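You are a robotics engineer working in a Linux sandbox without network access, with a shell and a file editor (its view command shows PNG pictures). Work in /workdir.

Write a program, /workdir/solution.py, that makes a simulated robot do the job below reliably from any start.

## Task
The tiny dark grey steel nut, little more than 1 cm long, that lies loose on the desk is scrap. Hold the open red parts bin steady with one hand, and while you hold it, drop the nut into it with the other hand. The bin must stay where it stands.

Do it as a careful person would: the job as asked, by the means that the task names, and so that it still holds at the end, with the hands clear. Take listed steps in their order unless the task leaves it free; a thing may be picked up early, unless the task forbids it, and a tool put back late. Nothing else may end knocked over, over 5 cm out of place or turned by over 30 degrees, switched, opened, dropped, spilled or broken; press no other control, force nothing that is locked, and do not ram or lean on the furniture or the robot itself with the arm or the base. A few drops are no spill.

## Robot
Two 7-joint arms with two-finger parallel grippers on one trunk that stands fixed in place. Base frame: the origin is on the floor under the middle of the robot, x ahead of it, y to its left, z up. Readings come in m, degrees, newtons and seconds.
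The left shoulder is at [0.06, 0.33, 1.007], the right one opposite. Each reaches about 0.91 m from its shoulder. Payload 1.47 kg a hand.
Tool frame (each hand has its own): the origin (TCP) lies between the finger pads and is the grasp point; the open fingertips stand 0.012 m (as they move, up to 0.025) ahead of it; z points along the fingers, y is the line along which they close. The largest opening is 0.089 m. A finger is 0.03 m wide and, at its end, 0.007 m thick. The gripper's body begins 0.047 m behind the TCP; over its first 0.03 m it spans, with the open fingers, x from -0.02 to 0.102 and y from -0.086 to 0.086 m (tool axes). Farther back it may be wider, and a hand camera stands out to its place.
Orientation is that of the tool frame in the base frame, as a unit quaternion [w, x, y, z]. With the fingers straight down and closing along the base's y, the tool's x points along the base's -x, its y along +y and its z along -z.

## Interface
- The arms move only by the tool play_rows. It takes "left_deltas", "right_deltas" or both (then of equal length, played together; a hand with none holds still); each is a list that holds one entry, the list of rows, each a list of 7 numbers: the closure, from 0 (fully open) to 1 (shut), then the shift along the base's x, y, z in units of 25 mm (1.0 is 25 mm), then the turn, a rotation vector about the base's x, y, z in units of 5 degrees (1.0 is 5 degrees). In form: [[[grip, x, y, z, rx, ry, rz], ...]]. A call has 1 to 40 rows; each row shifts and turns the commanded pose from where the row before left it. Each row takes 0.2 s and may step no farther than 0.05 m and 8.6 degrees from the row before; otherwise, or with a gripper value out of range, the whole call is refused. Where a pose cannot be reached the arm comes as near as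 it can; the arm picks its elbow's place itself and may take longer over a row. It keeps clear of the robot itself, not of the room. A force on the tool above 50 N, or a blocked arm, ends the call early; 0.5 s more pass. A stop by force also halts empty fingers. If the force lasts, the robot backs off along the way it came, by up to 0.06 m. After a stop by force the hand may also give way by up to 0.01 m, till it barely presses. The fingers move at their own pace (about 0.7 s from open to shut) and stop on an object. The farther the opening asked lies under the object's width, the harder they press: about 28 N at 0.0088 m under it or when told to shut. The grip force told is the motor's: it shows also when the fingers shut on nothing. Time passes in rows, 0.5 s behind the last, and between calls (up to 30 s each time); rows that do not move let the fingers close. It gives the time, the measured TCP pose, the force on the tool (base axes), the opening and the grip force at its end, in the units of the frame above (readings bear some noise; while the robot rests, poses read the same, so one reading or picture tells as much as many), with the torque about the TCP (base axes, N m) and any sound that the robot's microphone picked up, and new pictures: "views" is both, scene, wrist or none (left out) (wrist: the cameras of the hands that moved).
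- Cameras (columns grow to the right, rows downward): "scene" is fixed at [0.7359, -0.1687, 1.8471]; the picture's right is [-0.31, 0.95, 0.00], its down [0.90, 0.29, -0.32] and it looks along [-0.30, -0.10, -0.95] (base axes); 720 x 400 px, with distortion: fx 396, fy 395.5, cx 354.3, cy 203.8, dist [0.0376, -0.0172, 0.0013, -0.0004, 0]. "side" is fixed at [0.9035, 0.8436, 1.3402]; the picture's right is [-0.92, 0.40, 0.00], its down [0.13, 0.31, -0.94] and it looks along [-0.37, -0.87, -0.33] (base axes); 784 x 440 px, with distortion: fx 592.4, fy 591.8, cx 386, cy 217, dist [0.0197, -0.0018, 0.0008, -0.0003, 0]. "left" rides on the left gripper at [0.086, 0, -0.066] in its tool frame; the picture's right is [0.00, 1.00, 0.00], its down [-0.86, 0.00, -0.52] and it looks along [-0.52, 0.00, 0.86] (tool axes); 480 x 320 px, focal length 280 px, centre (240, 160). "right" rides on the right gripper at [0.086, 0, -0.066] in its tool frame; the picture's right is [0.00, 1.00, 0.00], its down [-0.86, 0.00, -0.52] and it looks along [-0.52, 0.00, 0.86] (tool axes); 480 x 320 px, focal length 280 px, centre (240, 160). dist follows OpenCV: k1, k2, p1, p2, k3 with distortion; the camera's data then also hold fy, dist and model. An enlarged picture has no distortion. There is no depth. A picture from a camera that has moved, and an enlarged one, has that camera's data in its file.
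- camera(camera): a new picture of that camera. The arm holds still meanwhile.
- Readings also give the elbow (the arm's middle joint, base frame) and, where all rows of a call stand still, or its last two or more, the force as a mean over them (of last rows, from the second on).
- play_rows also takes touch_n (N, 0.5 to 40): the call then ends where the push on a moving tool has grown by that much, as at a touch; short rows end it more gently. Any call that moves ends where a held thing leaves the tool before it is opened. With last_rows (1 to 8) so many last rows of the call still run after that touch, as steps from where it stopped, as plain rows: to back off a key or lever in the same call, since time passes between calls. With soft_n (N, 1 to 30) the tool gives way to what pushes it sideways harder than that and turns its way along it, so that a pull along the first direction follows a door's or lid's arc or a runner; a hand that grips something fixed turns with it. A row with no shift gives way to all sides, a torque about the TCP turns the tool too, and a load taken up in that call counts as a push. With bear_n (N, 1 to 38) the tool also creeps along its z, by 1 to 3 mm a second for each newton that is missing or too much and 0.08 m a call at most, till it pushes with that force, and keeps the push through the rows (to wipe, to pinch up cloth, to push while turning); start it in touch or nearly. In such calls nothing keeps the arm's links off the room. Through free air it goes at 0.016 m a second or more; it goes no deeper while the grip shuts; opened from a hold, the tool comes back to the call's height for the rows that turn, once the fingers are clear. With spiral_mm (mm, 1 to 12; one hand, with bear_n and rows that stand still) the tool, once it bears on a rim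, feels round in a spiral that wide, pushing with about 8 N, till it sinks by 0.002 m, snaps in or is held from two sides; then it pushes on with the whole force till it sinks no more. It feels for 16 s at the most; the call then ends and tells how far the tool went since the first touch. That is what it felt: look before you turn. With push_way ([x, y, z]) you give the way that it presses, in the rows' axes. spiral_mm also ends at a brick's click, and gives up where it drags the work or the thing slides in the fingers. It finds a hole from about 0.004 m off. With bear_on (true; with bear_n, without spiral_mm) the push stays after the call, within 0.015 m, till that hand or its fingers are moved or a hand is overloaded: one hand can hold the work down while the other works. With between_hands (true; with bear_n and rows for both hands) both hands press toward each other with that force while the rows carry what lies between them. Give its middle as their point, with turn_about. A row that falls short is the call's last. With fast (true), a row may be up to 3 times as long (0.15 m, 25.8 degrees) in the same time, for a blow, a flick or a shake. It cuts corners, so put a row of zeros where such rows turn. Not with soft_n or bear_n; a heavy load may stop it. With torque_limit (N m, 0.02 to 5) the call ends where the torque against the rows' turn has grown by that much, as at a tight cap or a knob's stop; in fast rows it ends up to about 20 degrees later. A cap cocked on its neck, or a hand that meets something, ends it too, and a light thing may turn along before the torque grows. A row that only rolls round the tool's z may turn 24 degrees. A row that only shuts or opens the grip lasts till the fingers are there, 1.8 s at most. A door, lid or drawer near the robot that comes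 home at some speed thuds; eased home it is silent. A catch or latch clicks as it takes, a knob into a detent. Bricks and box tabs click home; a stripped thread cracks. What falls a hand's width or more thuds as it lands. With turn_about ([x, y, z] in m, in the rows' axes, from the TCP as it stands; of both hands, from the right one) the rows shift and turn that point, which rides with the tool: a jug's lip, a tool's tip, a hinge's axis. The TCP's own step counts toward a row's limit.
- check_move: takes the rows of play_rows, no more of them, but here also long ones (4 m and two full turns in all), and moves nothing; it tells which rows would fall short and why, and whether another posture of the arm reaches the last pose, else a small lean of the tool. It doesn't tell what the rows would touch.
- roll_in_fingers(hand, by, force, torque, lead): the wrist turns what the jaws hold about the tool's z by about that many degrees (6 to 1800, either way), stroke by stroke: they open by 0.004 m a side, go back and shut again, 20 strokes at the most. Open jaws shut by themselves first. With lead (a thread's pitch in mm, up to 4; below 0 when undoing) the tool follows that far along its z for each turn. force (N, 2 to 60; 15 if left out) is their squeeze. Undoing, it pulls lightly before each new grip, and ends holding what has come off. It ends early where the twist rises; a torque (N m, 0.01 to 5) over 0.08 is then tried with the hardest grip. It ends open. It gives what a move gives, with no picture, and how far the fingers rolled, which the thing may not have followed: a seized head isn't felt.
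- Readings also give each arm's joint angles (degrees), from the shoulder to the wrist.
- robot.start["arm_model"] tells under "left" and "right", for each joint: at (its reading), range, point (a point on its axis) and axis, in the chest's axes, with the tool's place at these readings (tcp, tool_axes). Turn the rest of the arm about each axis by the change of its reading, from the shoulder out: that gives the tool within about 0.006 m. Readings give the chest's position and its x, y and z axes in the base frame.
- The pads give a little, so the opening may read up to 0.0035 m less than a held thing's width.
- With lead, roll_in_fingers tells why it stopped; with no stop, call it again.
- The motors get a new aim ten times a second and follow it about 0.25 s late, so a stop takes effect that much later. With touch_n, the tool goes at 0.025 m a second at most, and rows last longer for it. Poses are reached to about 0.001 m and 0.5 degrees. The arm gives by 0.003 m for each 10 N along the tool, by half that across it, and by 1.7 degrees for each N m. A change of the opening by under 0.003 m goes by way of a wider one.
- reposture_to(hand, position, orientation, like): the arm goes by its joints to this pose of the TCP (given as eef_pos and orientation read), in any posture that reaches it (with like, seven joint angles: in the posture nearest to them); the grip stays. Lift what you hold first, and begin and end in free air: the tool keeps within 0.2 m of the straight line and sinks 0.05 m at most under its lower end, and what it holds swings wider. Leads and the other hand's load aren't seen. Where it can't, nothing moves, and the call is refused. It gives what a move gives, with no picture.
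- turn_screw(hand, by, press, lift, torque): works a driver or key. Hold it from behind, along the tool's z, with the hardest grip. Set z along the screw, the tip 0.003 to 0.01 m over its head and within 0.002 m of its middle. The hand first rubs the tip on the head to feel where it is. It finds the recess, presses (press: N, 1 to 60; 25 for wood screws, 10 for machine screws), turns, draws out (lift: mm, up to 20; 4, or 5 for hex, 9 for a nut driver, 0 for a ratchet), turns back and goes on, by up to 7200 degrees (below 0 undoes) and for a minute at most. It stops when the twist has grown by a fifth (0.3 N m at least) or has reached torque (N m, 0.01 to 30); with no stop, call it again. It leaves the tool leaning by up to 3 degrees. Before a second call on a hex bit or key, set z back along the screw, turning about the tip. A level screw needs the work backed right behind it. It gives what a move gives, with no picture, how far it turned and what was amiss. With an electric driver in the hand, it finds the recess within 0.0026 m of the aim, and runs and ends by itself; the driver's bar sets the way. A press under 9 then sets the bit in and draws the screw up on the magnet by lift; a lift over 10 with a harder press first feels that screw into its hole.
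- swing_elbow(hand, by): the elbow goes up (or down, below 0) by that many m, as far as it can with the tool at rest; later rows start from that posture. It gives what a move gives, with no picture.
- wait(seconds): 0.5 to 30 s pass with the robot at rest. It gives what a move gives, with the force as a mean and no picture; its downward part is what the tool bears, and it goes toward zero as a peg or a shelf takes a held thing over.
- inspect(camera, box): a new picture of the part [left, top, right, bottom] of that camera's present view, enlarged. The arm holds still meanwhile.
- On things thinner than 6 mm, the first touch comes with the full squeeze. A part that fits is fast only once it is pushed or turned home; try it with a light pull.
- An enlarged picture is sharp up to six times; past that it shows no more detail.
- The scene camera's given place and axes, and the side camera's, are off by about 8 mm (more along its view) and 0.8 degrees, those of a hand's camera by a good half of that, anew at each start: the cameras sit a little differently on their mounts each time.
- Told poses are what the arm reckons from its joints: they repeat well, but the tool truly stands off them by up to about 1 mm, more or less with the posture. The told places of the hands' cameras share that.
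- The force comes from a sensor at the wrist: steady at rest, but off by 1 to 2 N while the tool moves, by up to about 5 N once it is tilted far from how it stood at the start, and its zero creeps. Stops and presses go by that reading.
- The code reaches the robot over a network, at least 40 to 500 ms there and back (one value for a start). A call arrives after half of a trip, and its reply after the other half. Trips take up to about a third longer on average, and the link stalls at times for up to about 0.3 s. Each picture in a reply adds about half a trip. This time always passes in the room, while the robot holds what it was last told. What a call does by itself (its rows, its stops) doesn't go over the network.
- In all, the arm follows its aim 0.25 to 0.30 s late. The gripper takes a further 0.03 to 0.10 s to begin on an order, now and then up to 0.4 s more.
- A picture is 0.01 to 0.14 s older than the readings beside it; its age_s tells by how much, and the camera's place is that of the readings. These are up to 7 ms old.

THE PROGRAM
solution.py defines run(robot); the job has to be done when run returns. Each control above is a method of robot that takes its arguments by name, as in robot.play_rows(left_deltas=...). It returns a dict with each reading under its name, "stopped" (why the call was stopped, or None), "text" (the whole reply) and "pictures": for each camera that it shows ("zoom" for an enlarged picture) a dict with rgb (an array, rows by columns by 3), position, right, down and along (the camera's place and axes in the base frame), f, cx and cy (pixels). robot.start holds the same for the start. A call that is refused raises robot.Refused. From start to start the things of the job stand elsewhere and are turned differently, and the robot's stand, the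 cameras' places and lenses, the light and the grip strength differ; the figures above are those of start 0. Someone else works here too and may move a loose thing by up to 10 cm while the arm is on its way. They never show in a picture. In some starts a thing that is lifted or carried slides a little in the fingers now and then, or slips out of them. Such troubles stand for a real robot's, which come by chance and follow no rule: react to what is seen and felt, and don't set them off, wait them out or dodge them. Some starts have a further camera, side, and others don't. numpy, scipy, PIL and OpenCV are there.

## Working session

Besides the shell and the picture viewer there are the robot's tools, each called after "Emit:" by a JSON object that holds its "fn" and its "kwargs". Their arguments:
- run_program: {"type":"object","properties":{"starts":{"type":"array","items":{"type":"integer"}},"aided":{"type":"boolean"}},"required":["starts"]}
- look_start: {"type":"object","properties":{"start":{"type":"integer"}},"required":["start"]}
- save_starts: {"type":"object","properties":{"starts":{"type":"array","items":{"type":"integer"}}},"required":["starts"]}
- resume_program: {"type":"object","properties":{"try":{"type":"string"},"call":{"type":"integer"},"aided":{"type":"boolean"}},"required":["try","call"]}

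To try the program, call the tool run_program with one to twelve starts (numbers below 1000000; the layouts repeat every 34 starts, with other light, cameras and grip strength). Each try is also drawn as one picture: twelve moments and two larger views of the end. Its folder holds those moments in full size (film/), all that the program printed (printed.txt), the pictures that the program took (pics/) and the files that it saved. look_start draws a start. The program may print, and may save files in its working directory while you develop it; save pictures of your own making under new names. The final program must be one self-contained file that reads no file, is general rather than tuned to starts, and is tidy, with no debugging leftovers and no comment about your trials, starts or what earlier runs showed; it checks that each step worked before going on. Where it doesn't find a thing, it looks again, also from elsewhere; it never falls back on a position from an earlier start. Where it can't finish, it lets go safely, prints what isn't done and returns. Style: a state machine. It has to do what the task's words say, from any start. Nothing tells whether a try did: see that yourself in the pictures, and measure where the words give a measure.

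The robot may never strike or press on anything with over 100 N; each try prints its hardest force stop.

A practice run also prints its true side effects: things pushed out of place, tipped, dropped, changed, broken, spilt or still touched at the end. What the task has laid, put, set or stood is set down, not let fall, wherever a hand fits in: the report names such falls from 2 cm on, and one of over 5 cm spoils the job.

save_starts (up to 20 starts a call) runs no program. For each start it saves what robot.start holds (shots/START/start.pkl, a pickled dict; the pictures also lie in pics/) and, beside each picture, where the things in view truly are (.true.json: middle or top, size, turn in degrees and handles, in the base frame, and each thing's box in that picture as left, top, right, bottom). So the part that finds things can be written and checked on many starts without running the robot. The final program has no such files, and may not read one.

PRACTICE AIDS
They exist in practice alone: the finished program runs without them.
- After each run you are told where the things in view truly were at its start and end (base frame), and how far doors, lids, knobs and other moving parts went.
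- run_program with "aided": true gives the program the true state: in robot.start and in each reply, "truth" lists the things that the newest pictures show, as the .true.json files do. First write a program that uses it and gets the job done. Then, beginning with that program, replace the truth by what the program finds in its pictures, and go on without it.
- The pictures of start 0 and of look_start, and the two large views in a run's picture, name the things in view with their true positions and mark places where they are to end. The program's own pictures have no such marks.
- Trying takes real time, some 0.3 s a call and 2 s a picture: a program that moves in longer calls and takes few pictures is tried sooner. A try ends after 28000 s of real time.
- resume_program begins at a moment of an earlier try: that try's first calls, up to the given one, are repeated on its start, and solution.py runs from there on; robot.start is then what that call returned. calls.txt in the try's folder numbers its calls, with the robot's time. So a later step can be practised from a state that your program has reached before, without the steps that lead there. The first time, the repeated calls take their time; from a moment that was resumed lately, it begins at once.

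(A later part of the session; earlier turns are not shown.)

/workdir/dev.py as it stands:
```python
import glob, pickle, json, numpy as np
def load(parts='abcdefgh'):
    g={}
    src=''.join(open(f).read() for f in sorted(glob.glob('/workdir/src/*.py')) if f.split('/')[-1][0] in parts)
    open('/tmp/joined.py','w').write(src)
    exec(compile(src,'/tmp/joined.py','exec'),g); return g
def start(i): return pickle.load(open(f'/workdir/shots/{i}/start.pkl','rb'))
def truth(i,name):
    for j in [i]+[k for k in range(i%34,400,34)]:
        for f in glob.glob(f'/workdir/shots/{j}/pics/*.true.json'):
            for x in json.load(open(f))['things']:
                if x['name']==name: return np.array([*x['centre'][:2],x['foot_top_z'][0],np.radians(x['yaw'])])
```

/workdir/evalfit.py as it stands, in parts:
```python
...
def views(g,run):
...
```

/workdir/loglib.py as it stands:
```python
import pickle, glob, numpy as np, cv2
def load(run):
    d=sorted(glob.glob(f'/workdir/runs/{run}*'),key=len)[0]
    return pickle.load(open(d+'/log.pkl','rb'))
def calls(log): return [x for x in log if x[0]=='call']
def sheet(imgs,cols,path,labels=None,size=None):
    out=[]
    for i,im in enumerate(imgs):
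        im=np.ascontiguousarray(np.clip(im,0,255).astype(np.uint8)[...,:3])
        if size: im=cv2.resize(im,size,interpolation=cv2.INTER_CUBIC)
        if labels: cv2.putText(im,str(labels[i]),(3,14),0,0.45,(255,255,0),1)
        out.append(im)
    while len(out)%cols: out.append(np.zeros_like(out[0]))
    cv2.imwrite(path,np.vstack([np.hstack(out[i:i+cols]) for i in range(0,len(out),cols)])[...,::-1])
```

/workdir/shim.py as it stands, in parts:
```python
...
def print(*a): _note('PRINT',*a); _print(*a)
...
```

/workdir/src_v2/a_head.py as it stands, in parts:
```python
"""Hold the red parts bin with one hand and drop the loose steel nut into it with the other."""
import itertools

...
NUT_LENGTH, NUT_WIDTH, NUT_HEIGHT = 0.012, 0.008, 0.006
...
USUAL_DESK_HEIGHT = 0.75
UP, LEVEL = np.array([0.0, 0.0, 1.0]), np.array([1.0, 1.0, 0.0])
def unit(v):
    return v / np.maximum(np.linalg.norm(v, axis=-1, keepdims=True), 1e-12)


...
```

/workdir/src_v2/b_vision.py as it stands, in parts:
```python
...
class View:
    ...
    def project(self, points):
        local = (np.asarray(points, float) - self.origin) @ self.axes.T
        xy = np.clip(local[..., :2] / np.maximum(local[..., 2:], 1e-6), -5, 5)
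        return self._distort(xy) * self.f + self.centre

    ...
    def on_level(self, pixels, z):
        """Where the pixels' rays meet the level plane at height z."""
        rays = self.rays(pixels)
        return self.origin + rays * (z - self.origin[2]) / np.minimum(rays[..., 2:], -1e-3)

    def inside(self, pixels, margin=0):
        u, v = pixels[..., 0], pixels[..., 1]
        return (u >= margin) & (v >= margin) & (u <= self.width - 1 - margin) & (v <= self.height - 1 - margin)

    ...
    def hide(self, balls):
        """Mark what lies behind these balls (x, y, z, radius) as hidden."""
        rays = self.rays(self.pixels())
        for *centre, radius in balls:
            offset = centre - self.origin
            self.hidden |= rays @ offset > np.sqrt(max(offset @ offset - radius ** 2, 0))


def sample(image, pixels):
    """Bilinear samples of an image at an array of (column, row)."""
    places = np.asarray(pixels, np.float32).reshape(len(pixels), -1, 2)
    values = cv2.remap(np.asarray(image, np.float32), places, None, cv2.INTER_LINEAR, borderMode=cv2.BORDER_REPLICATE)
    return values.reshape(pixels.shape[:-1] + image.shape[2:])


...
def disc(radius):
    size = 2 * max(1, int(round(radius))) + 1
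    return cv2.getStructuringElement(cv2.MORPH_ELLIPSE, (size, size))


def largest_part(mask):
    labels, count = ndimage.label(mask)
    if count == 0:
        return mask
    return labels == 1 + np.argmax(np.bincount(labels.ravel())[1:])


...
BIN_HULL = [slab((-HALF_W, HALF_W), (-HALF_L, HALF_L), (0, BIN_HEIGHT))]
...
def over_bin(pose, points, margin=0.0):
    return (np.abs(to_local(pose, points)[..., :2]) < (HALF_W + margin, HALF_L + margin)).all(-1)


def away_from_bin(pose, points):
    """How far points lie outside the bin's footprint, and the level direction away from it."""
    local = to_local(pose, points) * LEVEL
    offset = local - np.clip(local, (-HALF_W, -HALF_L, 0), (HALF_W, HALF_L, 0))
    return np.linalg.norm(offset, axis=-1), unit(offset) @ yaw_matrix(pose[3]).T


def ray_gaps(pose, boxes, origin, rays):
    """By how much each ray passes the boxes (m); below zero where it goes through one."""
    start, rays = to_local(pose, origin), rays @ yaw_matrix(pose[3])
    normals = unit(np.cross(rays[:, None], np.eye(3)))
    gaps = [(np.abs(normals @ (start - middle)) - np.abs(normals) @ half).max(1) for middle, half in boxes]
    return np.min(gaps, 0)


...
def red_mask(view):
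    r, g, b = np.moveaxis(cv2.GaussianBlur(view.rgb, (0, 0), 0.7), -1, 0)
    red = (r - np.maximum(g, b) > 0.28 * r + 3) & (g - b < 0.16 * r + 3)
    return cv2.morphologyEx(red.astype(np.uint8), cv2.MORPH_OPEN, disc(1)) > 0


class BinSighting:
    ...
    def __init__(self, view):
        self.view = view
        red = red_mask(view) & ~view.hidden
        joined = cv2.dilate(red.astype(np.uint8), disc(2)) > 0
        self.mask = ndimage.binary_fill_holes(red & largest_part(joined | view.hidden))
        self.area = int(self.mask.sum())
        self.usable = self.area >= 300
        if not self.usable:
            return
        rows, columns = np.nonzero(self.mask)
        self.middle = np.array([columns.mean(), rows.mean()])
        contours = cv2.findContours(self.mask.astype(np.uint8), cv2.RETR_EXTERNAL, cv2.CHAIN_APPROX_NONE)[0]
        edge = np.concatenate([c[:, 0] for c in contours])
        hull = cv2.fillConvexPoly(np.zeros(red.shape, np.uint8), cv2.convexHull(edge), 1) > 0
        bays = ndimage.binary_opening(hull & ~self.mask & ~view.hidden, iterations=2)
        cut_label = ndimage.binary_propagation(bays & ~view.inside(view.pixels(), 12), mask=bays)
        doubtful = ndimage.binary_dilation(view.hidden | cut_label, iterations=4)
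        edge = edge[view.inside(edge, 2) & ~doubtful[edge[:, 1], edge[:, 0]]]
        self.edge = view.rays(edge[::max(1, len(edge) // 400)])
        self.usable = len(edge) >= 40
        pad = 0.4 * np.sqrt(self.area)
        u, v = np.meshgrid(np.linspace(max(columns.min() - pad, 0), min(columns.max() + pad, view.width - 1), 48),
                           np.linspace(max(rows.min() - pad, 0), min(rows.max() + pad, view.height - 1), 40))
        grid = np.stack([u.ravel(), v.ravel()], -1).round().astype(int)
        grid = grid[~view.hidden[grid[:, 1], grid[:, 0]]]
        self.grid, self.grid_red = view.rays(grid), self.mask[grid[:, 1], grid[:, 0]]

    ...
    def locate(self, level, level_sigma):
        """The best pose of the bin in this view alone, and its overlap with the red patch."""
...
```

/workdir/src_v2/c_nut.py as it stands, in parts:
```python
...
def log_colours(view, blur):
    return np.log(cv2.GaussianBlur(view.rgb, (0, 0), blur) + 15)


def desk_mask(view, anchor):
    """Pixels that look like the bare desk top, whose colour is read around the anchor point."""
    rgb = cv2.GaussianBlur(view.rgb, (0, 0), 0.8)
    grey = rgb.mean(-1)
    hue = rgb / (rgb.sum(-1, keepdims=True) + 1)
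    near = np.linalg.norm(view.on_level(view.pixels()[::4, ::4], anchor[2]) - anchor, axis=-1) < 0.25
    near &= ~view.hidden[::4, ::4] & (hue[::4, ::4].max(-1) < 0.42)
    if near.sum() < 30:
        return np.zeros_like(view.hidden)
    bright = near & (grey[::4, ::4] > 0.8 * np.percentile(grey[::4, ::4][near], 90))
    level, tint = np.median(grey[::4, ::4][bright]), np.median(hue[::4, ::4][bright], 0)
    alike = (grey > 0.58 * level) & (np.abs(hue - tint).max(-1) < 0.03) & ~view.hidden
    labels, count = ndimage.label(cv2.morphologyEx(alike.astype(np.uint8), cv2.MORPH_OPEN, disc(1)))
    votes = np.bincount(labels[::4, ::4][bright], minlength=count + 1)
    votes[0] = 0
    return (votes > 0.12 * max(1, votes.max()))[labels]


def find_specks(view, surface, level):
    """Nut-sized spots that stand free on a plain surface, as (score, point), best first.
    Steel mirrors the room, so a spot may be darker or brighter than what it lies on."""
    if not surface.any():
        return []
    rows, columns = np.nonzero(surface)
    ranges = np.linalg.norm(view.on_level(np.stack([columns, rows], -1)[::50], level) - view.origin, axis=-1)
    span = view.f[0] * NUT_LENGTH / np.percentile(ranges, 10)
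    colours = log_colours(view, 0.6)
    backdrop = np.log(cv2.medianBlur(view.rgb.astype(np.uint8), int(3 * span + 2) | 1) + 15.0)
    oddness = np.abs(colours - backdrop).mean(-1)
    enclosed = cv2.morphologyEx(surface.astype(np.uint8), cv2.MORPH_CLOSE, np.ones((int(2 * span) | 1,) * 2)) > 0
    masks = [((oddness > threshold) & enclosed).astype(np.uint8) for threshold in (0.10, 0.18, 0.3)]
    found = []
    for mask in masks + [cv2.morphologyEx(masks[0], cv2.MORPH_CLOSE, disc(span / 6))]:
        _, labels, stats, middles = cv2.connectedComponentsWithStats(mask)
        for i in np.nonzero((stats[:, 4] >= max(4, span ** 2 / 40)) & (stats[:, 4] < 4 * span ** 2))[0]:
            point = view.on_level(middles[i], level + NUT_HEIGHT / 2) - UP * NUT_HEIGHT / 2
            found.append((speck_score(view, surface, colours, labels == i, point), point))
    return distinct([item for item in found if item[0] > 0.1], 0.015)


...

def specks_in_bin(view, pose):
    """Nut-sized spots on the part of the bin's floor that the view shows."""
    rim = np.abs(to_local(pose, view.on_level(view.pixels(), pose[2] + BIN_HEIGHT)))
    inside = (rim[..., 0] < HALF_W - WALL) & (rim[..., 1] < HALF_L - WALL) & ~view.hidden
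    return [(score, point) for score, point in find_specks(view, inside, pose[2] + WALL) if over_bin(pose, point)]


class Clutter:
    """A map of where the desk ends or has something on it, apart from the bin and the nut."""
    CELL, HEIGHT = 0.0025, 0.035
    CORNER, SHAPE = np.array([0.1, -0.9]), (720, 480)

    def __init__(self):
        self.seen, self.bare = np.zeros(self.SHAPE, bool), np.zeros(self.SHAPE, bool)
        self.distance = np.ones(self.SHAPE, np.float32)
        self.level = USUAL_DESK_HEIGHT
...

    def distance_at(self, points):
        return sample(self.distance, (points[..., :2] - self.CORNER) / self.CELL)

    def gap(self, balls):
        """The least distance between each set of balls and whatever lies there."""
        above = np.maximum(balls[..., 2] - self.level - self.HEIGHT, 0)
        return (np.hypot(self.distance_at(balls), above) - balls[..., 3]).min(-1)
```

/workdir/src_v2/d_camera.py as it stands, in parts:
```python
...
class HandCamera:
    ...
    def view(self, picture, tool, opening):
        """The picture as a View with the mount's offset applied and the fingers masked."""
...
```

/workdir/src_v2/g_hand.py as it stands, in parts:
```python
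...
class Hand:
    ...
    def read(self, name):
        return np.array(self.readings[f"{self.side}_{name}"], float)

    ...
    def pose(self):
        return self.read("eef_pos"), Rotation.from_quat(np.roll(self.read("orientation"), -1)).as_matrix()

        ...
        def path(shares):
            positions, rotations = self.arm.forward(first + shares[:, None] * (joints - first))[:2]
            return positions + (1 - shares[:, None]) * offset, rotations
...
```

```bash
cd /workdir && python3 - <<'E'
p='src/c_nut.py'; s=open(p).read()
a=s.index('def desk_mask'); b=s.index('def find_specks')
s=s[:a]+'''def plain_mask(view, known):
    """Pixels that look like the bare desk top and hang together with the known part of it,
    which is given for every fourth row and column."""
    rgb = cv2.GaussianBlur(view.rgb, (0, 0), 0.8)
    grey = rgb.mean(-1)
    hue = rgb / (rgb.sum(-1, keepdims=True) + 1)
    known = known & ~view.hidden[::4, ::4] & (hue[::4, ::4].max(-1) < 0.42)
    if known.sum() < 30:
        return np.zeros_like(view.hidden)
    bright = known & (grey[::4, ::4] > 0.8 * np.percentile(grey[::4, ::4][known], 90))
    level, tint = np.median(grey[::4, ::4][bright]), np.median(hue[::4, ::4][bright], 0)
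    alike = (grey > 0.58 * level) & (np.abs(hue - tint).max(-1) < 0.03) & ~view.hidden
    labels, count = ndimage.label(cv2.morphologyEx(alike.astype(np.uint8), cv2.MORPH_OPEN, disc(1)))
    votes = np.bincount(labels[::4, ::4][bright], minlength=count + 1)
    votes[0] = 0
    return (votes > 0.12 * max(1, votes.max()))[labels]


'''+s[b:]
s=s.replace('''    backdrop = np.log(cv2.medianBlur(view.rgb.astype(np.uint8), int(3 * span + 2) | 1) + 15.0)
    oddness = np.abs(colours - backdrop).mean(-1)
''','''    patched = view.rgb[nearest_cells(~view.hidden)].astype(np.uint8)
    oddness = np.abs(colours - np.log(cv2.medianBlur(patched, int(3 * span + 2) | 1) + 15.0)).mean(-1) * ~view.hidden
''')
a=s.index('class Clutter'); b=s.index('    def distance_at')
s=s[:a]+'''class Desk:
    """A map of where the desk top is bare, apart from the bin and the nut. It begins around the bin,
    and each view is read against what is mapped already, so that nothing else is taken for the desk."""
    CELL, CLUTTER_HEIGHT = 0.0025, 0.035
    CORNER, SHAPE = np.array([0.1, -0.9]), (720, 480)

    def __init__(self):
        self.seen, self.bare = np.zeros(self.SHAPE, bool), np.zeros(self.SHAPE, bool)
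        self.distance = np.ones(self.SHAPE, np.float32)
        self.places = self.CORNER + np.indices(self.SHAPE)[::-1].transpose(1, 2, 0) * self.CELL
        self.level = USUAL_DESK_HEIGHT

    def mask(self, view, pose):
        """The view's pixels that show bare desk."""
        points = view.on_level(view.pixels()[::4, ::4], pose[2])
        known = sample(self.bare * self.distance, (points[..., :2] - self.CORNER) / self.CELL) > 0.025
        return plain_mask(view, known | (away_from_bin(pose, points)[0] < (0.04 if self.bare.any() else 0.15)))

    def add(self, view, pose):
        """Enter what a view shows. Cells that no view has shown count as their nearest seen one."""
        self.level = pose[2]
        mask = self.mask(view, pose)
        if not mask.any():
            return
        cells = np.dstack([self.places, np.full(self.SHAPE, self.level)])
        pixels, rays = view.project(cells), unit(cells - view.origin)
        seen = view.inside(pixels, 3) & (sample(ndimage.binary_dilation(view.hidden, iterations=4), pixels) == 0)
        seen &= rays[..., 2] < -0.5
        seen[seen] = ray_gaps(pose, BIN_HULL, view.origin, rays[seen]) > 0.012
        _, labels, stats, _ = cv2.connectedComponentsWithStats((seen & (sample(mask, pixels) < 0.5)).astype(np.uint8))
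        nut_sized = stats[:, 2:4].max(1) * self.CELL < 2 * NUT_LENGTH
        self.bare[seen] = ((labels == 0) | nut_sized[labels])[seen]
        self.seen |= seen
        self.distance = ndimage.distance_transform_edt(self.bare[nearest_cells(self.seen)]).astype(np.float32) * self.CELL

    def specks(self, view, pose):
        """Nut-sized spots on the bare desk and in the shade along the bin's walls."""
        beside = away_from_bin(pose, view.on_level(view.pixels(), pose[2]))[0] < 0.03
        without_bin = copy.copy(view)
        without_bin.hidden = view.hidden | ndimage.binary_dilation(red_mask(view))
        surface = (self.mask(view, pose) | beside) & ~without_bin.hidden
        return [(score, point) for score, point in find_specks(without_bin, surface, pose[2]) if not over_bin(pose, point)]

    def open_places(self):
        """Points spread over the part of the desk that is well clear of its edges and of other things."""
        places = self.places[::8, ::8][(self.bare * self.distance)[::8, ::8] > 0.025]
        return np.column_stack([places, np.full(len(places), self.level)])

    def surrounds(self, point):
        """Whether the point lies within the desk's outline, be it on some other thing."""
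        places = self.open_places()[:, :2].astype(np.float32)
        return len(places) > 2 and cv2.pointPolygonTest(cv2.convexHull(places), point[:2].tolist(), False) >= 0

'''+s[b:]
s=s.replace('self.level - self.HEIGHT','self.level - self.CLUTTER_HEIGHT')
s=s.replace('''def specks_in_bin(view, pose):''','''def rod_contrast(view, nut):
    """How strongly something thin runs out from the supposed nut: near zero unless that is the end of a tool."""
    turns = np.arange(96) * np.pi / 48
    radius = view.f[0] / np.linalg.norm(nut[:3] - view.origin) * np.array([0.012, 0.014, 0.016, 0.018])[:, None, None]
    rings = view.project(nut[:3] + NUT_HEIGHT / 2 * UP) + radius * np.stack([np.cos(turns), np.sin(turns)], -1)
    grey = sample(log_colours(view, 1.0).mean(-1), rings)
    dips = ndimage.grey_closing(grey, size=(1, 11), mode="wrap") - grey
    return ndimage.maximum_filter1d(dips, 5, mode="wrap").min(0).max()


def specks_in_bin(view, pose):''')
open(p,'w').write(s)
p='src/b_vision.py'; s=open(p).read()
s=s.replace('''def largest_part(mask):''','''def nearest_cells(mask):
    """An index that takes each cell to the nearest one within the mask."""
    return tuple(ndimage.distance_transform_edt(~mask, return_distances=False, return_indices=True))


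def largest_part(mask):''')
open(p,'w').write(s)
p='src/a_head.py'; s=open(p).read()
s=s.replace('import itertools','import copy\nimport itertools'); open(p,'w').write(s)
E
cat > t_speck.py <<'E'
import dev,json,numpy as np,time,cv2
from loglib import sheet
from multiprocessing import Pool
g=dev.load('abcde')
L=json.load(open('layouts.json'))
def one(i):
    st=dev.start(i); n=np.array(L[str(i%34)]['nut']); b=np.array(L[str(i%34)]['bin'])
    D=g['Desk'](); o=[]
    balls=np.concatenate([g['Arm'](st,s).balls(np.radians(st[s+'_joint angles'])[None],.089)[0] for s in('left','right')])
    v=g['View'](st['pictures']['scene']); pose,ov=g['BinSighting'](v).locate(.75,.008)
    v.hide(balls); t=time.process_time(); D.add(v,pose); t=time.process_time()-t
    for cam in('scene','side'):
        if cam not in st['pictures']: continue
        v=g['View'](st['pictures'][cam]); sp=D.specks(v,pose)
        ok=[np.linalg.norm(q[:2]-n[:2])<(0.06 if cam=='scene' else .1) for s,q in sp]
        if not sp or not ok[0] or sp[0][0]<0.8 or (len(sp)>1 and sp[1][0]>0.5): o.append(f"{i}{cam[:2]}:"+','.join(f"{s:.2f}{'*' if k else ''}" for (s,q),k in zip(sp[:2],ok)))
    im=np.dstack([D.bare*200+D.seen*50,D.bare*200,D.bare*200+(~D.seen)*90]).astype(np.uint8)
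    cv2.circle(im,tuple(((n[:2]-D.CORNER)/D.CELL).astype(int).tolist()),8,(0,160,0),-1)
    return o,im.transpose(1,0,2),t
R=Pool(8).map(one,range(40))
print(' '.join(x for r in R for x in r[0]),max(r[2] for r in R))
sheet([r[1] for r in R],8,'/tmp/a.png',list(range(40)),(200,134))
E
nproc; OMP_NUM_THREADS=1 python3 t_speck.py
```

```text
2
0si:0.43*,0.37 3sc:0.83*,0.64 3si:0.30*,0.27* 4si:0.53,0.40 5si:0.31,0.25 10si:0.46,0.39 13si:0.96*,0.55 16si:0.38*,0.29* 17sc:0.46*,0.32 17si:0.33,0.27* 20si:0.32,0.29* 21sc:0.96*,0.63 21si:0.30,0.20 26si:0.45*,0.34 27sc:0.97*,0.78 27si:0.75*,0.25 28sc:0.79*,0.26 29si:0.23,0.14 32sc:0.94*,0.53 32si:0.98*,0.87 34sc:0.98*,0.70 34si:0.49,0.38* 37sc:0.85*,0.71 37si:0.35*,0.24* 0.3649413880000001
```

View /tmp/a.png

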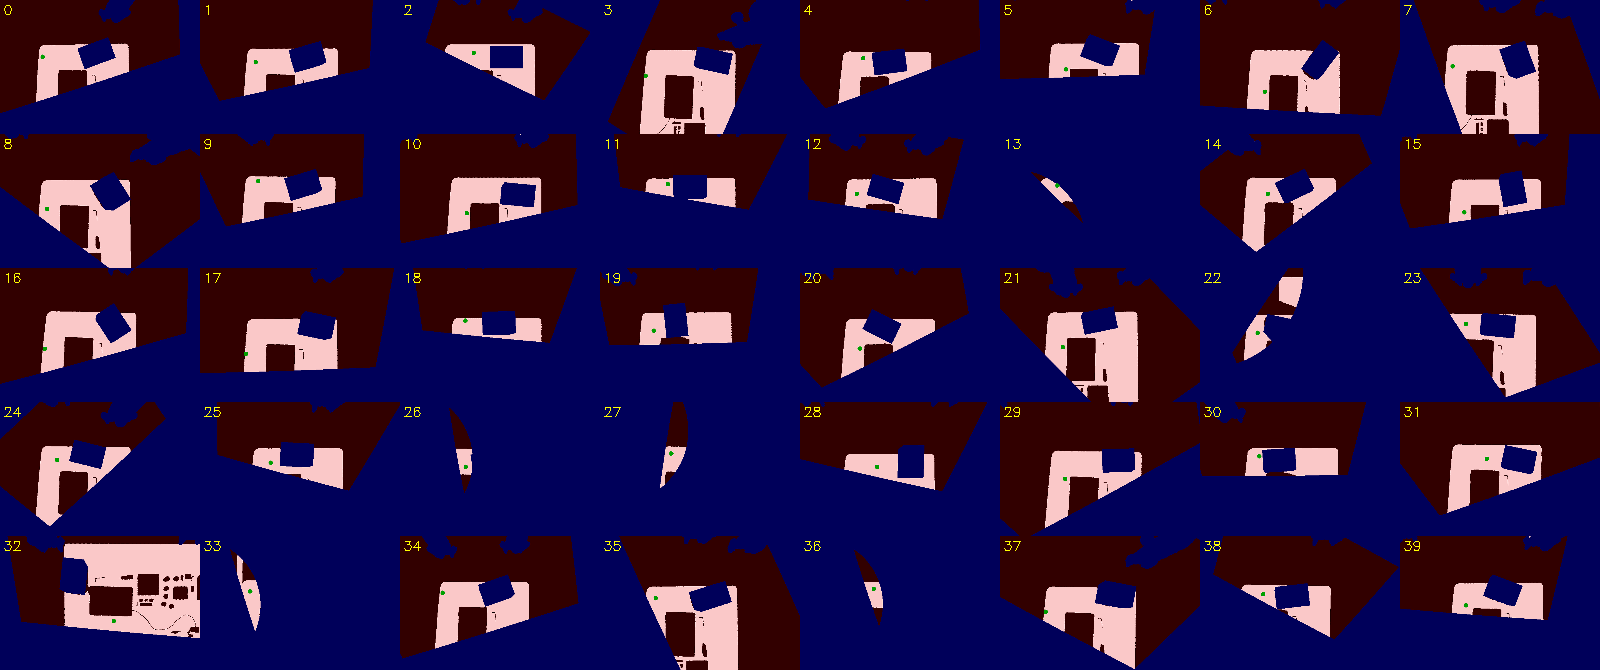

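```bash
cd /workdir && sed -i 's/seen &= rays\[..., 2\] < -0.5/seen \&= rays[..., 2] < -0.28/' src/c_nut.py && cat > /tmp/v8.py <<'E'
import sys; sys.path.insert(0,'/workdir')
import dev,json,numpy as np,time,cv2
from loglib import sheet
g=dev.load('abcde'); ims=[]
for i in (13,22,26,27,33,36):
    st=dev.start(i); D=g['Desk']()
    balls=np.concatenate([g['Arm'](st,s).balls(np.radians(st[s+'_joint angles'])[None],.089)[0] for s in('left','right')])
    v=g['View'](st['pictures']['scene']); pose,ov=g['BinSighting'](v).locate(.75,.008)
    v.hide(balls); m=D.mask(v,pose); D.add(v,pose)
    im=v.rgb.copy(); im[m,1]+=50; im[v.hidden,2]+=60
    ims+= [im,np.dstack([D.bare*200+D.seen*50,D.bare*200,D.bare*200+(~D.seen)*90]).astype(np.uint8).transpose(1,0,2)]
sheet(ims,4,'/tmp/a.png',None,(400,240))
E
python3 /tmp/v8.py
```

```text
(no output)
```

View /tmp/a.png

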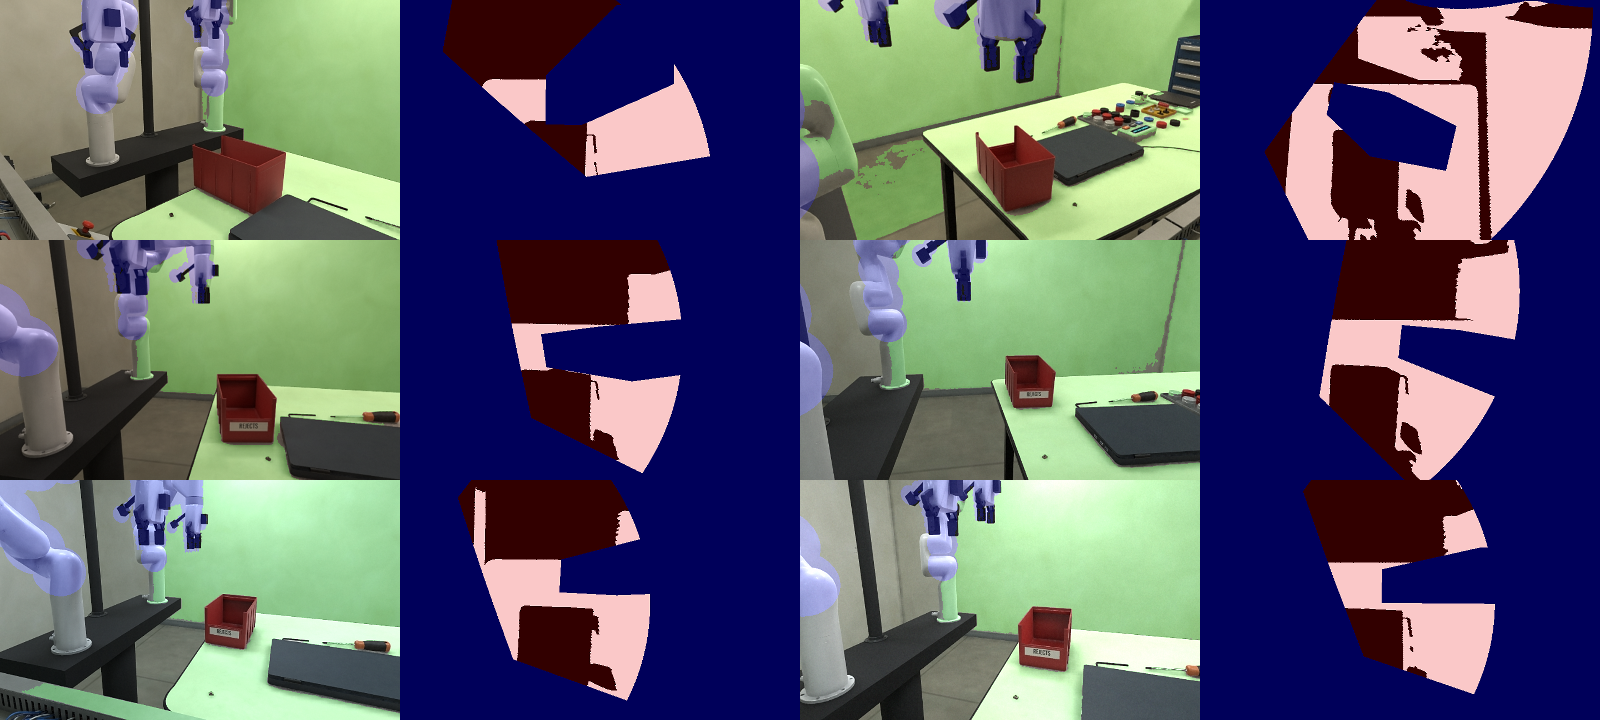

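```bash
cd /workdir && python3 - <<'E'
p='src/c_nut.py'; s=open(p).read()
s=s.replace('''    labels, count = ndimage.label(cv2.morphologyEx(alike.astype(np.uint8), cv2.MORPH_OPEN, disc(1)))
''','''    smooth = ndimage.gaussian_gradient_magnitude(np.log(grey + 15), 0.7) < 0.02
    labels, count = ndimage.label(cv2.morphologyEx((alike & smooth).astype(np.uint8), cv2.MORPH_OPEN, disc(1)))
''')
s=s.replace('''    return (votes > 0.12 * max(1, votes.max()))[labels]
''','''    return ndimage.binary_dilation((votes > 0.12 * max(1, votes.max()))[labels], iterations=4, mask=alike)
''')
open(p,'w').write(s)
E
python3 /tmp/v8.py; cp /tmp/a.png /tmp/b.png; sed -i 's/Pool(8)/Pool(2)/' t_speck.py; OMP_NUM_THREADS=1 python3 t_speck.py
```

```text
0si:0.43*,0.37 3sc:0.70*,0.56 3si:0.30* 4si:0.38 5si:0.25*,0.13 10sc:0.47*,0.29 10si:0.39,0.13 16si:0.38*,0.12 17sc:0.46*,0.32 17si:0.33,0.27* 20si:0.29*,0.15* 21sc:0.79*,0.59 21si: 26si:0.45*,0.11 27sc:0.97*,0.78 27si:0.75*,0.17 28sc:0.79*,0.26 29si:0.33*,0.13 30sc:0.18 34sc:0.98*,0.61 34si:0.38* 37sc:0.71,0.60* 37si:0.29*,0.10 39si:0.70*,0.18 0.33788331399999993
```

View /tmp/a.png

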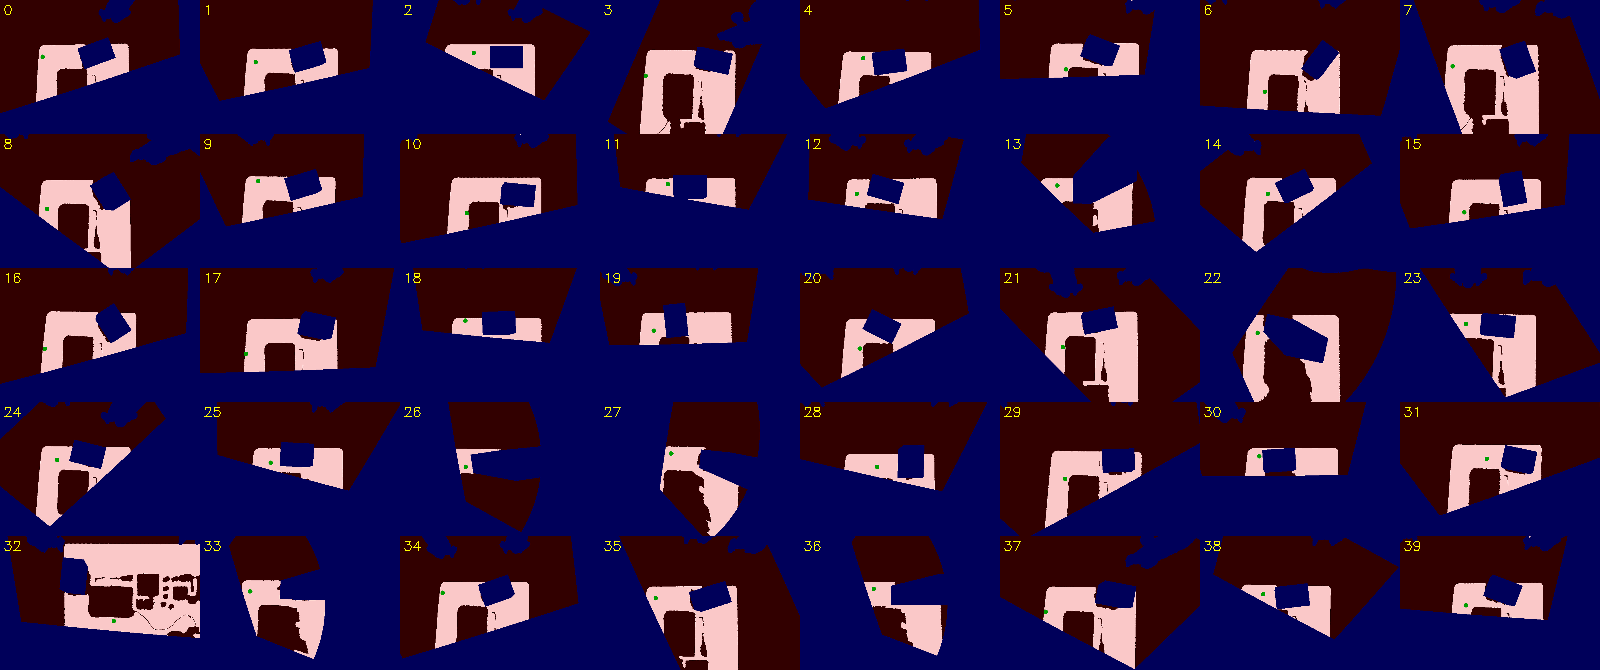

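```bash
cd /workdir && python3 - <<'E'
p='src/c_nut.py'; s=open(p).read()
s=s.replace('''    return ndimage.binary_dilation((votes > 0.12 * max(1, votes.max()))[labels], iterations=4, mask=alike)
''','''    return alike & ndimage.binary_dilation(convex_hull((votes > 0.12 * max(1, votes.max()))[labels]), iterations=3)
''')
s=s.replace('''    """Pixels that look like the bare desk top and hang together with the known part of it,
    which is given for every fourth row and column."""''','''    """Pixels that look like the bare desk top and lie within the outline of what hangs
    together with its known part. That is given for every fourth row and column."""''')
open(p,'w').write(s)
p='src/b_vision.py'; s=open(p).read()
s=s.replace('''def largest_part(mask):''','''def convex_hull(mask):
    hull = np.zeros(mask.shape, np.uint8)
    if mask.any():
        cv2.fillConvexPoly(hull, cv2.convexHull(cv2.findNonZero(mask.astype(np.uint8))), 1)
    return hull > 0


def largest_part(mask):''')
s=s.replace('''        hull = cv2.fillConvexPoly(np.zeros(red.shape, np.uint8), cv2.convexHull(edge), 1) > 0
        bays = ndimage.binary_opening(hull & ~self.mask''','''        bays = ndimage.binary_opening(convex_hull(self.mask) & ~self.mask''')
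open(p,'w').write(s)
E
OMP_NUM_THREADS=1 python3 t_speck.py
```

```text
0si:0.43*,0.37 3sc:0.83*,0.64 3si:0.30* 4si:0.39,0.38 5si:0.25*,0.15 10si:0.39,0.23 16si:0.38*,0.21 17sc:0.46*,0.32 17si:0.33,0.27* 20si:0.29*,0.15* 21sc:0.96*,0.63 21si:0.16 26si:0.45*,0.11 27sc:0.97*,0.78 27si:0.75*,0.15 28sc:0.79*,0.26 29si:0.19*,0.13 30sc:0.18 32sc:0.94*,0.53 32si:0.98*,0.85 34sc:0.98*,0.70 34si:0.38* 37sc:0.85*,0.71 37si:0.29*,0.10 0.4674215970000013
```

View /tmp/a.png

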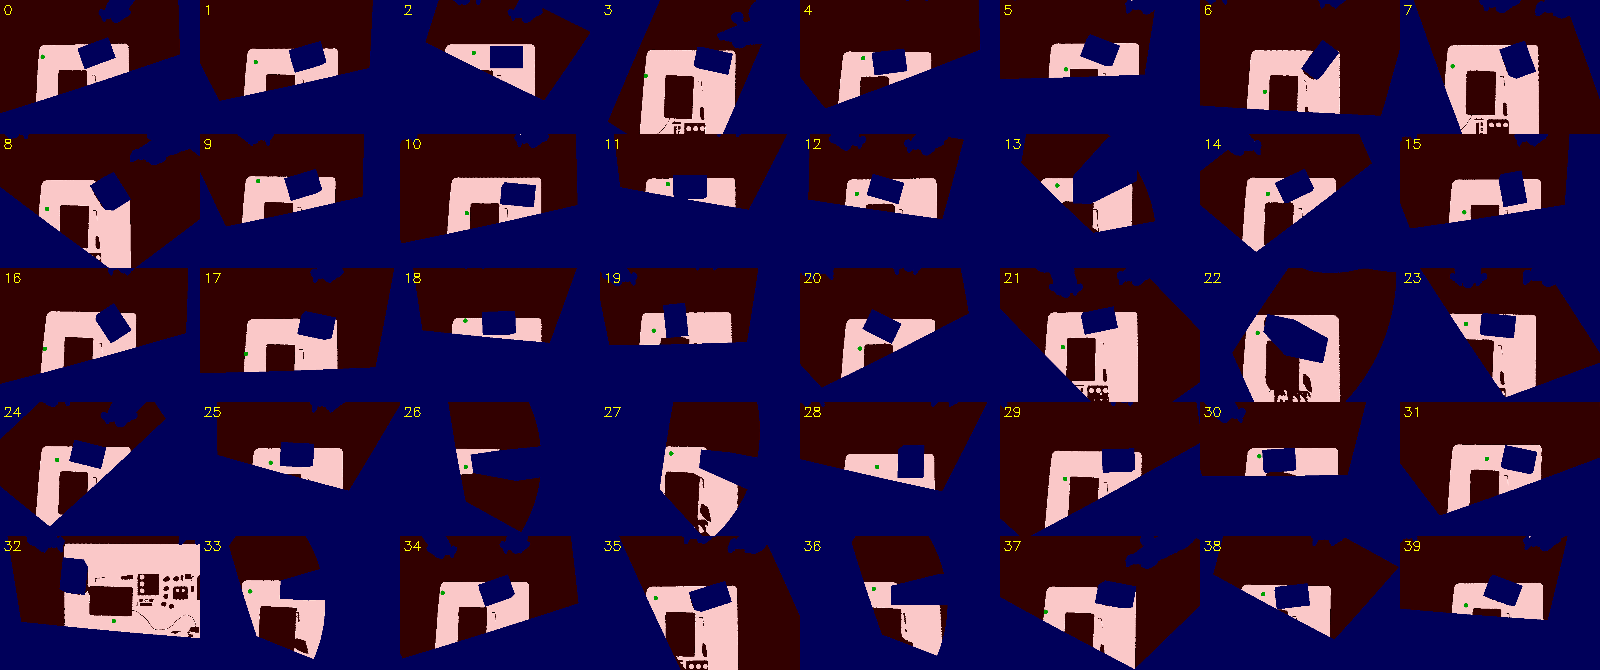

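```bash
cd /workdir && python3 - <<'E'
p='src/c_nut.py'; s=open(p).read()
s=s.replace("(votes > 0.12 * max(1, votes.max()))[labels]","(votes > min(0.12 * votes.max(), 20))[labels]")
open(p,'w').write(s)
E
OMP_NUM_THREADS=1 python3 t_speck.py
cat > t_hand.py <<'E'
"""replay the desk map + speck finder + zoom checks over logged hand views"""
import sys,dev,glob,os
from evalfit import *
from multiprocessing import Pool
g=dev.load('abcde')
def one(run):
    st,log=load(run); out=[]; Z=[]
    B=[x[2]['bin'] for x in log if x[0]=='state' and x[1]=='hold_bin']
    if not B: return out,Z
    B=B[0]; D=g['Desk']()
    arms={s:g['Arm'](st,s) for s in('left','right')}
    v=g['View'](st['pictures']['scene']); pose,ov=g['BinSighting'](v).locate(.75,.008)
    v.hide(np.concatenate([arms[s].balls(np.radians(st[s+'_joint angles'])[None],.089)[0] for s in arms])); D.add(v,pose)
    state={};fits={};J={};n=-1;cur=None;R=dict(st)
    for x in log:
        if x[0]=='call': n+=1; state[n]=cur; R.update(x[3]); J[n]={s:(np.radians(R[s+'_joint angles']),R[s+'_opening']) for s in arms}
        if x[0]=='note' and x[1].startswith('>>'): cur=x[1].split()[1]
        if x[0]=='fit': fits[n]=x[2]
    for V in views(g,run):
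        v=V['view']; n=V['n']; T=V['truth']; p=None if T is None else np.array(T['centre'])
        if n>300: break
        if V['kind']=='inspect':
            if state[n]=='sight_nut' and fits[n][1]>0.3:
                true=p is not None and np.linalg.norm(v.project(fits[n][0][:3]+[0,0,.003])-v.project(p))/v.f[0]*.3<.006
                Z.append((run,n,true,fits[n][1],g['rod_contrast'](v,fits[n][0])))
            continue
        if state[n] not in('sight_bin','sight_nut'): continue
        o='left' if V['side']=='right' else 'right'; v.hide(arms[o].balls(J[n][o][0][None],J[n][o][1])[0])
        D.add(v,B)
        if state[n]!='sight_nut': continue
        sp=D.specks(v,B); vis=False
        if p is not None and p[2]>.7:
            px=v.project(p); vis=v.inside(px,8) and not v.hidden[int(px[1]),int(px[0])] and not g['hidden_by_bin'](B,p,v.origin) and not g['over_bin'](B,p)
        ok=[p is not None and np.linalg.norm(q[:2]-p[:2])<.012 for s,q in sp]
        if vis and (not sp or not ok[0] or sp[0][0]<.5): out.append(f"{run}:{n} MISS d={g['away_from_bin'](B,p)[0]:.3f} "+','.join(f"{s:.2f}{'*' if k else ''}" for (s,q),k in zip(sp[:3],ok)))
        bad=[f"{s:.2f}@{q[0]:.2f},{q[1]:.2f}" for (s,q),k in zip(sp[:3],ok) if not k and s>.25]
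        if bad: out.append(f"{run}:{n} false "+' '.join(bad))
    return out,Z
if __name__=='__main__':
    runs=[os.path.basename(d) for a in sys.argv[1:] for d in sorted(glob.glob(f'runs/{a}*'))]
    R=Pool(2).map(one,runs,1)
    print('\n'.join(x for r in R for x in r[0]))
    Z=[z for r in R for z in r[1]]
    print('true',len([z for z in Z if z[2]]),[(z[0],z[1],round(z[4],2)) for z in sorted(Z,key=lambda z:-z[4]) if z[2]][:6])
    print('false',[(z[0][-2:],z[1],round(z[3],2),round(float(z[4]),2)) for z in Z if not z[2]])
E
time OMP_NUM_THREADS=1 python3 t_hand.py 007 008 009
```

```text
0si:0.43*,0.37 3sc:0.83*,0.64 3si:0.30* 4si:0.39,0.38 5si:0.25*,0.15 10si:0.39,0.23 16si:0.38*,0.21 17sc:0.46*,0.32 17si:0.33,0.27* 20si:0.30*,0.12* 21sc:0.96*,0.63 21si:0.16 26si:0.45*,0.11 27sc:0.97*,0.78 27si:0.75*,0.15 28sc:0.79*,0.26 29si:0.19*,0.13 30sc:0.18 32sc:0.94*,0.53 32si:0.98*,0.85 34sc:0.98*,0.70 34si:0.38* 37sc:0.85*,0.71 37si:0.29*,0.10 0.34699834900000015
007_start13:17 false 0.39@0.52,-0.24
007_start19:28 false 0.26@0.65,-0.30
007_start22:17 false 0.30@0.65,-0.32
007_start22:31 false 0.31@0.66,-0.32
007_start30:31 false 0.47@0.73,-0.31
007_start30:77 false 0.48@0.73,-0.32
007_start30:103 false 0.67@0.73,-0.32
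007_start30:129 false 0.71@0.73,-0.31
007_start30:155 false 0.61@0.73,-0.31
007_start30:181 false 0.44@0.73,-0.31
007_start30:207 false 0.43@0.73,-0.31
007_start30:233 false 0.47@0.73,-0.31
007_start30:259 false 0.51@0.73,-0.31
007_start30:285 false 0.52@0.73,-0.31
008_start30:17 false 0.68@0.73,-0.32
008_start4:56 false 0.27@0.75,-0.19
008_start8:59 false 0.32@0.53,-0.06
009_start12:17 false 0.28@0.64,-0.27
009_start12:40 MISS d=0.015 
009_start14:17 false 0.53@0.56,-0.16
009_start14:40 MISS d=0.003 0.25*
009_start14:45 MISS d=0.003 0.31*
009_start14:108 MISS d=0.003 0.36*
009_start14:112 MISS d=0.003 0.12*
009_start14:124 false 0.26@0.71,-0.11
009_start14:132 false 0.60@0.92,0.01
009_start14:162 false 0.32@0.56,-0.16 0.27@0.65,-0.20
009_start14:178 false 0.38@0.56,-0.16
009_start14:186 false 0.27@0.72,-0.27
009_start14:194 false 0.34@0.56,-0.16 0.28@0.72,-0.27
009_start14:210 false 0.26@0.56,-0.16 0.25@0.72,-0.27
009_start14:226 false 0.32@0.72,-0.27 0.28@0.65,-0.20
009_start20:44 false 0.26@0.66,-0.28
009_start20:69 false 0.91@0.83,-0.02
009_start20:79 false 0.52@0.97,0.01
009_start20:87 false 1.00@0.83,-0.02
009_start20:97 false 0.57@0.97,0.01
009_start20:141 false 0.32@0.63,-0.28
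009_start20:153 false 0.32@0.66,-0.28
009_start20:178 false 0.38@0.61,-0.03
009_start20:237 false 0.45@0.83,-0.02
009_start20:244 false 0.44@0.97,0.01
009_start20:248 false 0.33@0.97,0.01
009_start20:252 false 0.40@0.97,0.01
009_start23:41 MISS d=0.007 0.14
009_start23:52 MISS d=0.007 0.31*
true 77 [('009_start23', 43, np.float32(0.44)), ('009_start11', 91, np.float32(0.06)), ('008_start4', 128, np.float32(0.04)), ('008_start5', 42, np.float32(0.04)), ('007_start10', 42, np.float32(0.04)), ('007_start22', 56, np.float32(0.04))]
false [('t4', 38, np.float64(0.73), 0.02), ('t4', 71, np.float64(0.9), 0.02), ('12', 41, np.float64(0.92), 0.01), ('14', 57, np.float64(0.31), 0.1), ('14', 103, np.float64(0.3), 0.08), ('14', 133, np.float64(0.53), 0.59), ('14', 163, np.float64(0.63), 0.5), ('14', 171, np.float64(0.48), 0.49), ('14', 179, np.float64(0.49), 0.44), ('14', 187, np.float64(0.41), 0.58), ('14', 195, np.float64(0.67), 0.55), ('14', 203, np.float64(0.48), 0.5), ('14', 211, np.float64(0.64), 0.65), ('14', 219, np.float64(0.44), 0.46), ('14', 227, np.float64(0.52), 0.53), ('14', 236, np.float64(0.43), 0.08), ('14', 242, np.float64(0.79), 0.51), ('14', 250, np.float64(0.35), 0.58), ('14', 251, np.float64(0.64), 0.8), ('14', 260, np.float64(0.3), 0.03), ('14', 269, np.float64(0.66), 0.04), ('20', 70, np.float64(0.54), 0.02), ('20', 80, np.float64(0.37), 0.54), ('20', 88, np.float64(0.57), 0.04), ('20', 98, np.float64(0.46), 0.53), ('20', 107, np.float64(0.37), 0.41), ('20', 202, np.float64(0.52), 0.12), ('20', 221, np.float64(0.41), 0.07), ('20', 229, np.float64(0.35), 0.22), ('20', 238, np.float64(0.59), 0.05), ('20', 245, np.float64(0.37), 0.65), ('20', 249, np.float64(0.45), 0.53), ('20', 253, np.float64(0.49), 0.48), ('20', 294, np.float64(0.37), 0.18), ('21', 41, np.float64(0.45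), 0.01), ('23', 53, np.float64(0.56), 0.01)]
real	0m55.266s
user	1m43.554s
sys	0m3.097s
```

```bash
cd /workdir && cat > /tmp/v9.py <<'E'
import sys; sys.path.insert(0,'/workdir')
import dev,json; from evalfit import *
g=dev.load('abcde'); ims=[]
fs=g['find_specks']; cap={}
def f2(view,surface,level): cap.update(v=view,s=surface); return fs(view,surface,level)
g['find_specks']=f2
ss=g['speck_score']
def s2(view,surface,colours,blob,point):
    r=ss(view,surface,colours,blob,point)
    if np.linalg.norm(point[:2]-cap['p'][:2])<.03: cap['b'].append((r,blob))
    return r
g['speck_score']=s2
def show(v,D,B,p,h):
    cap['p']=p; cap['b']=[]; D.specks(v,B); c=v.project(p).astype(int); sl=(slice(max(c[1]-h,0),c[1]+h),slice(max(c[0]-h,0),c[0]+h))
    im=v.rgb.copy(); im[cap['s'],1]+=40; im[cap['v'].hidden,2]+=90
    row=[v.rgb[sl],im[sl]]
    for r,b in sorted(cap['b'],key=lambda t:-t[1].sum())[:4]:
        q=v.rgb.copy(); q[b]=(255,255,0); row.append(q[sl])
    print([round(r,2) for r,b in sorted(cap['b'],key=lambda t:-t[1].sum())[:4]])
    while len(row)<6: row.append(row[0]*0)
    ims.extend(cv2.resize(r,(200,200),interpolation=cv2.INTER_NEAREST) for r in row)
st=dev.start(30); v=g['View'](st['pictures']['scene']); pose,ov=g['BinSighting'](v).locate(.75,.008); D=g['Desk'](); D.add(v,pose)
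show(v,D,pose,np.array([.585,-.367,.753]),25)
for run,n in (('009_start12',40),('009_start14',40),('009_start14',112),('009_start23',41),('009_start23',52)):
    st,log=load(run); B=[x[2]['bin'] for x in log if x[0]=='state' and x[1]=='hold_bin'][0]
    V=[V for V in views(g,run) if V['n']==n][0]; D=g['Desk'](); D.add(V['view'],B); show(V['view'],D,B,np.array(V['truth']['centre']),30)
sheet(ims,6,'/tmp/a.png')
E
python3 /tmp/v9.py
```

```text
[]
[0.05, 0.01, 0.0, 0.0]
[0.0, 0.01, 0.06, 0.25]
[0.01, 0.02, 0.08, 0.12]
[0.08, 0.0, 0.0, 0.0]
[0.31, 0.03, 0.0, 0.0]
```

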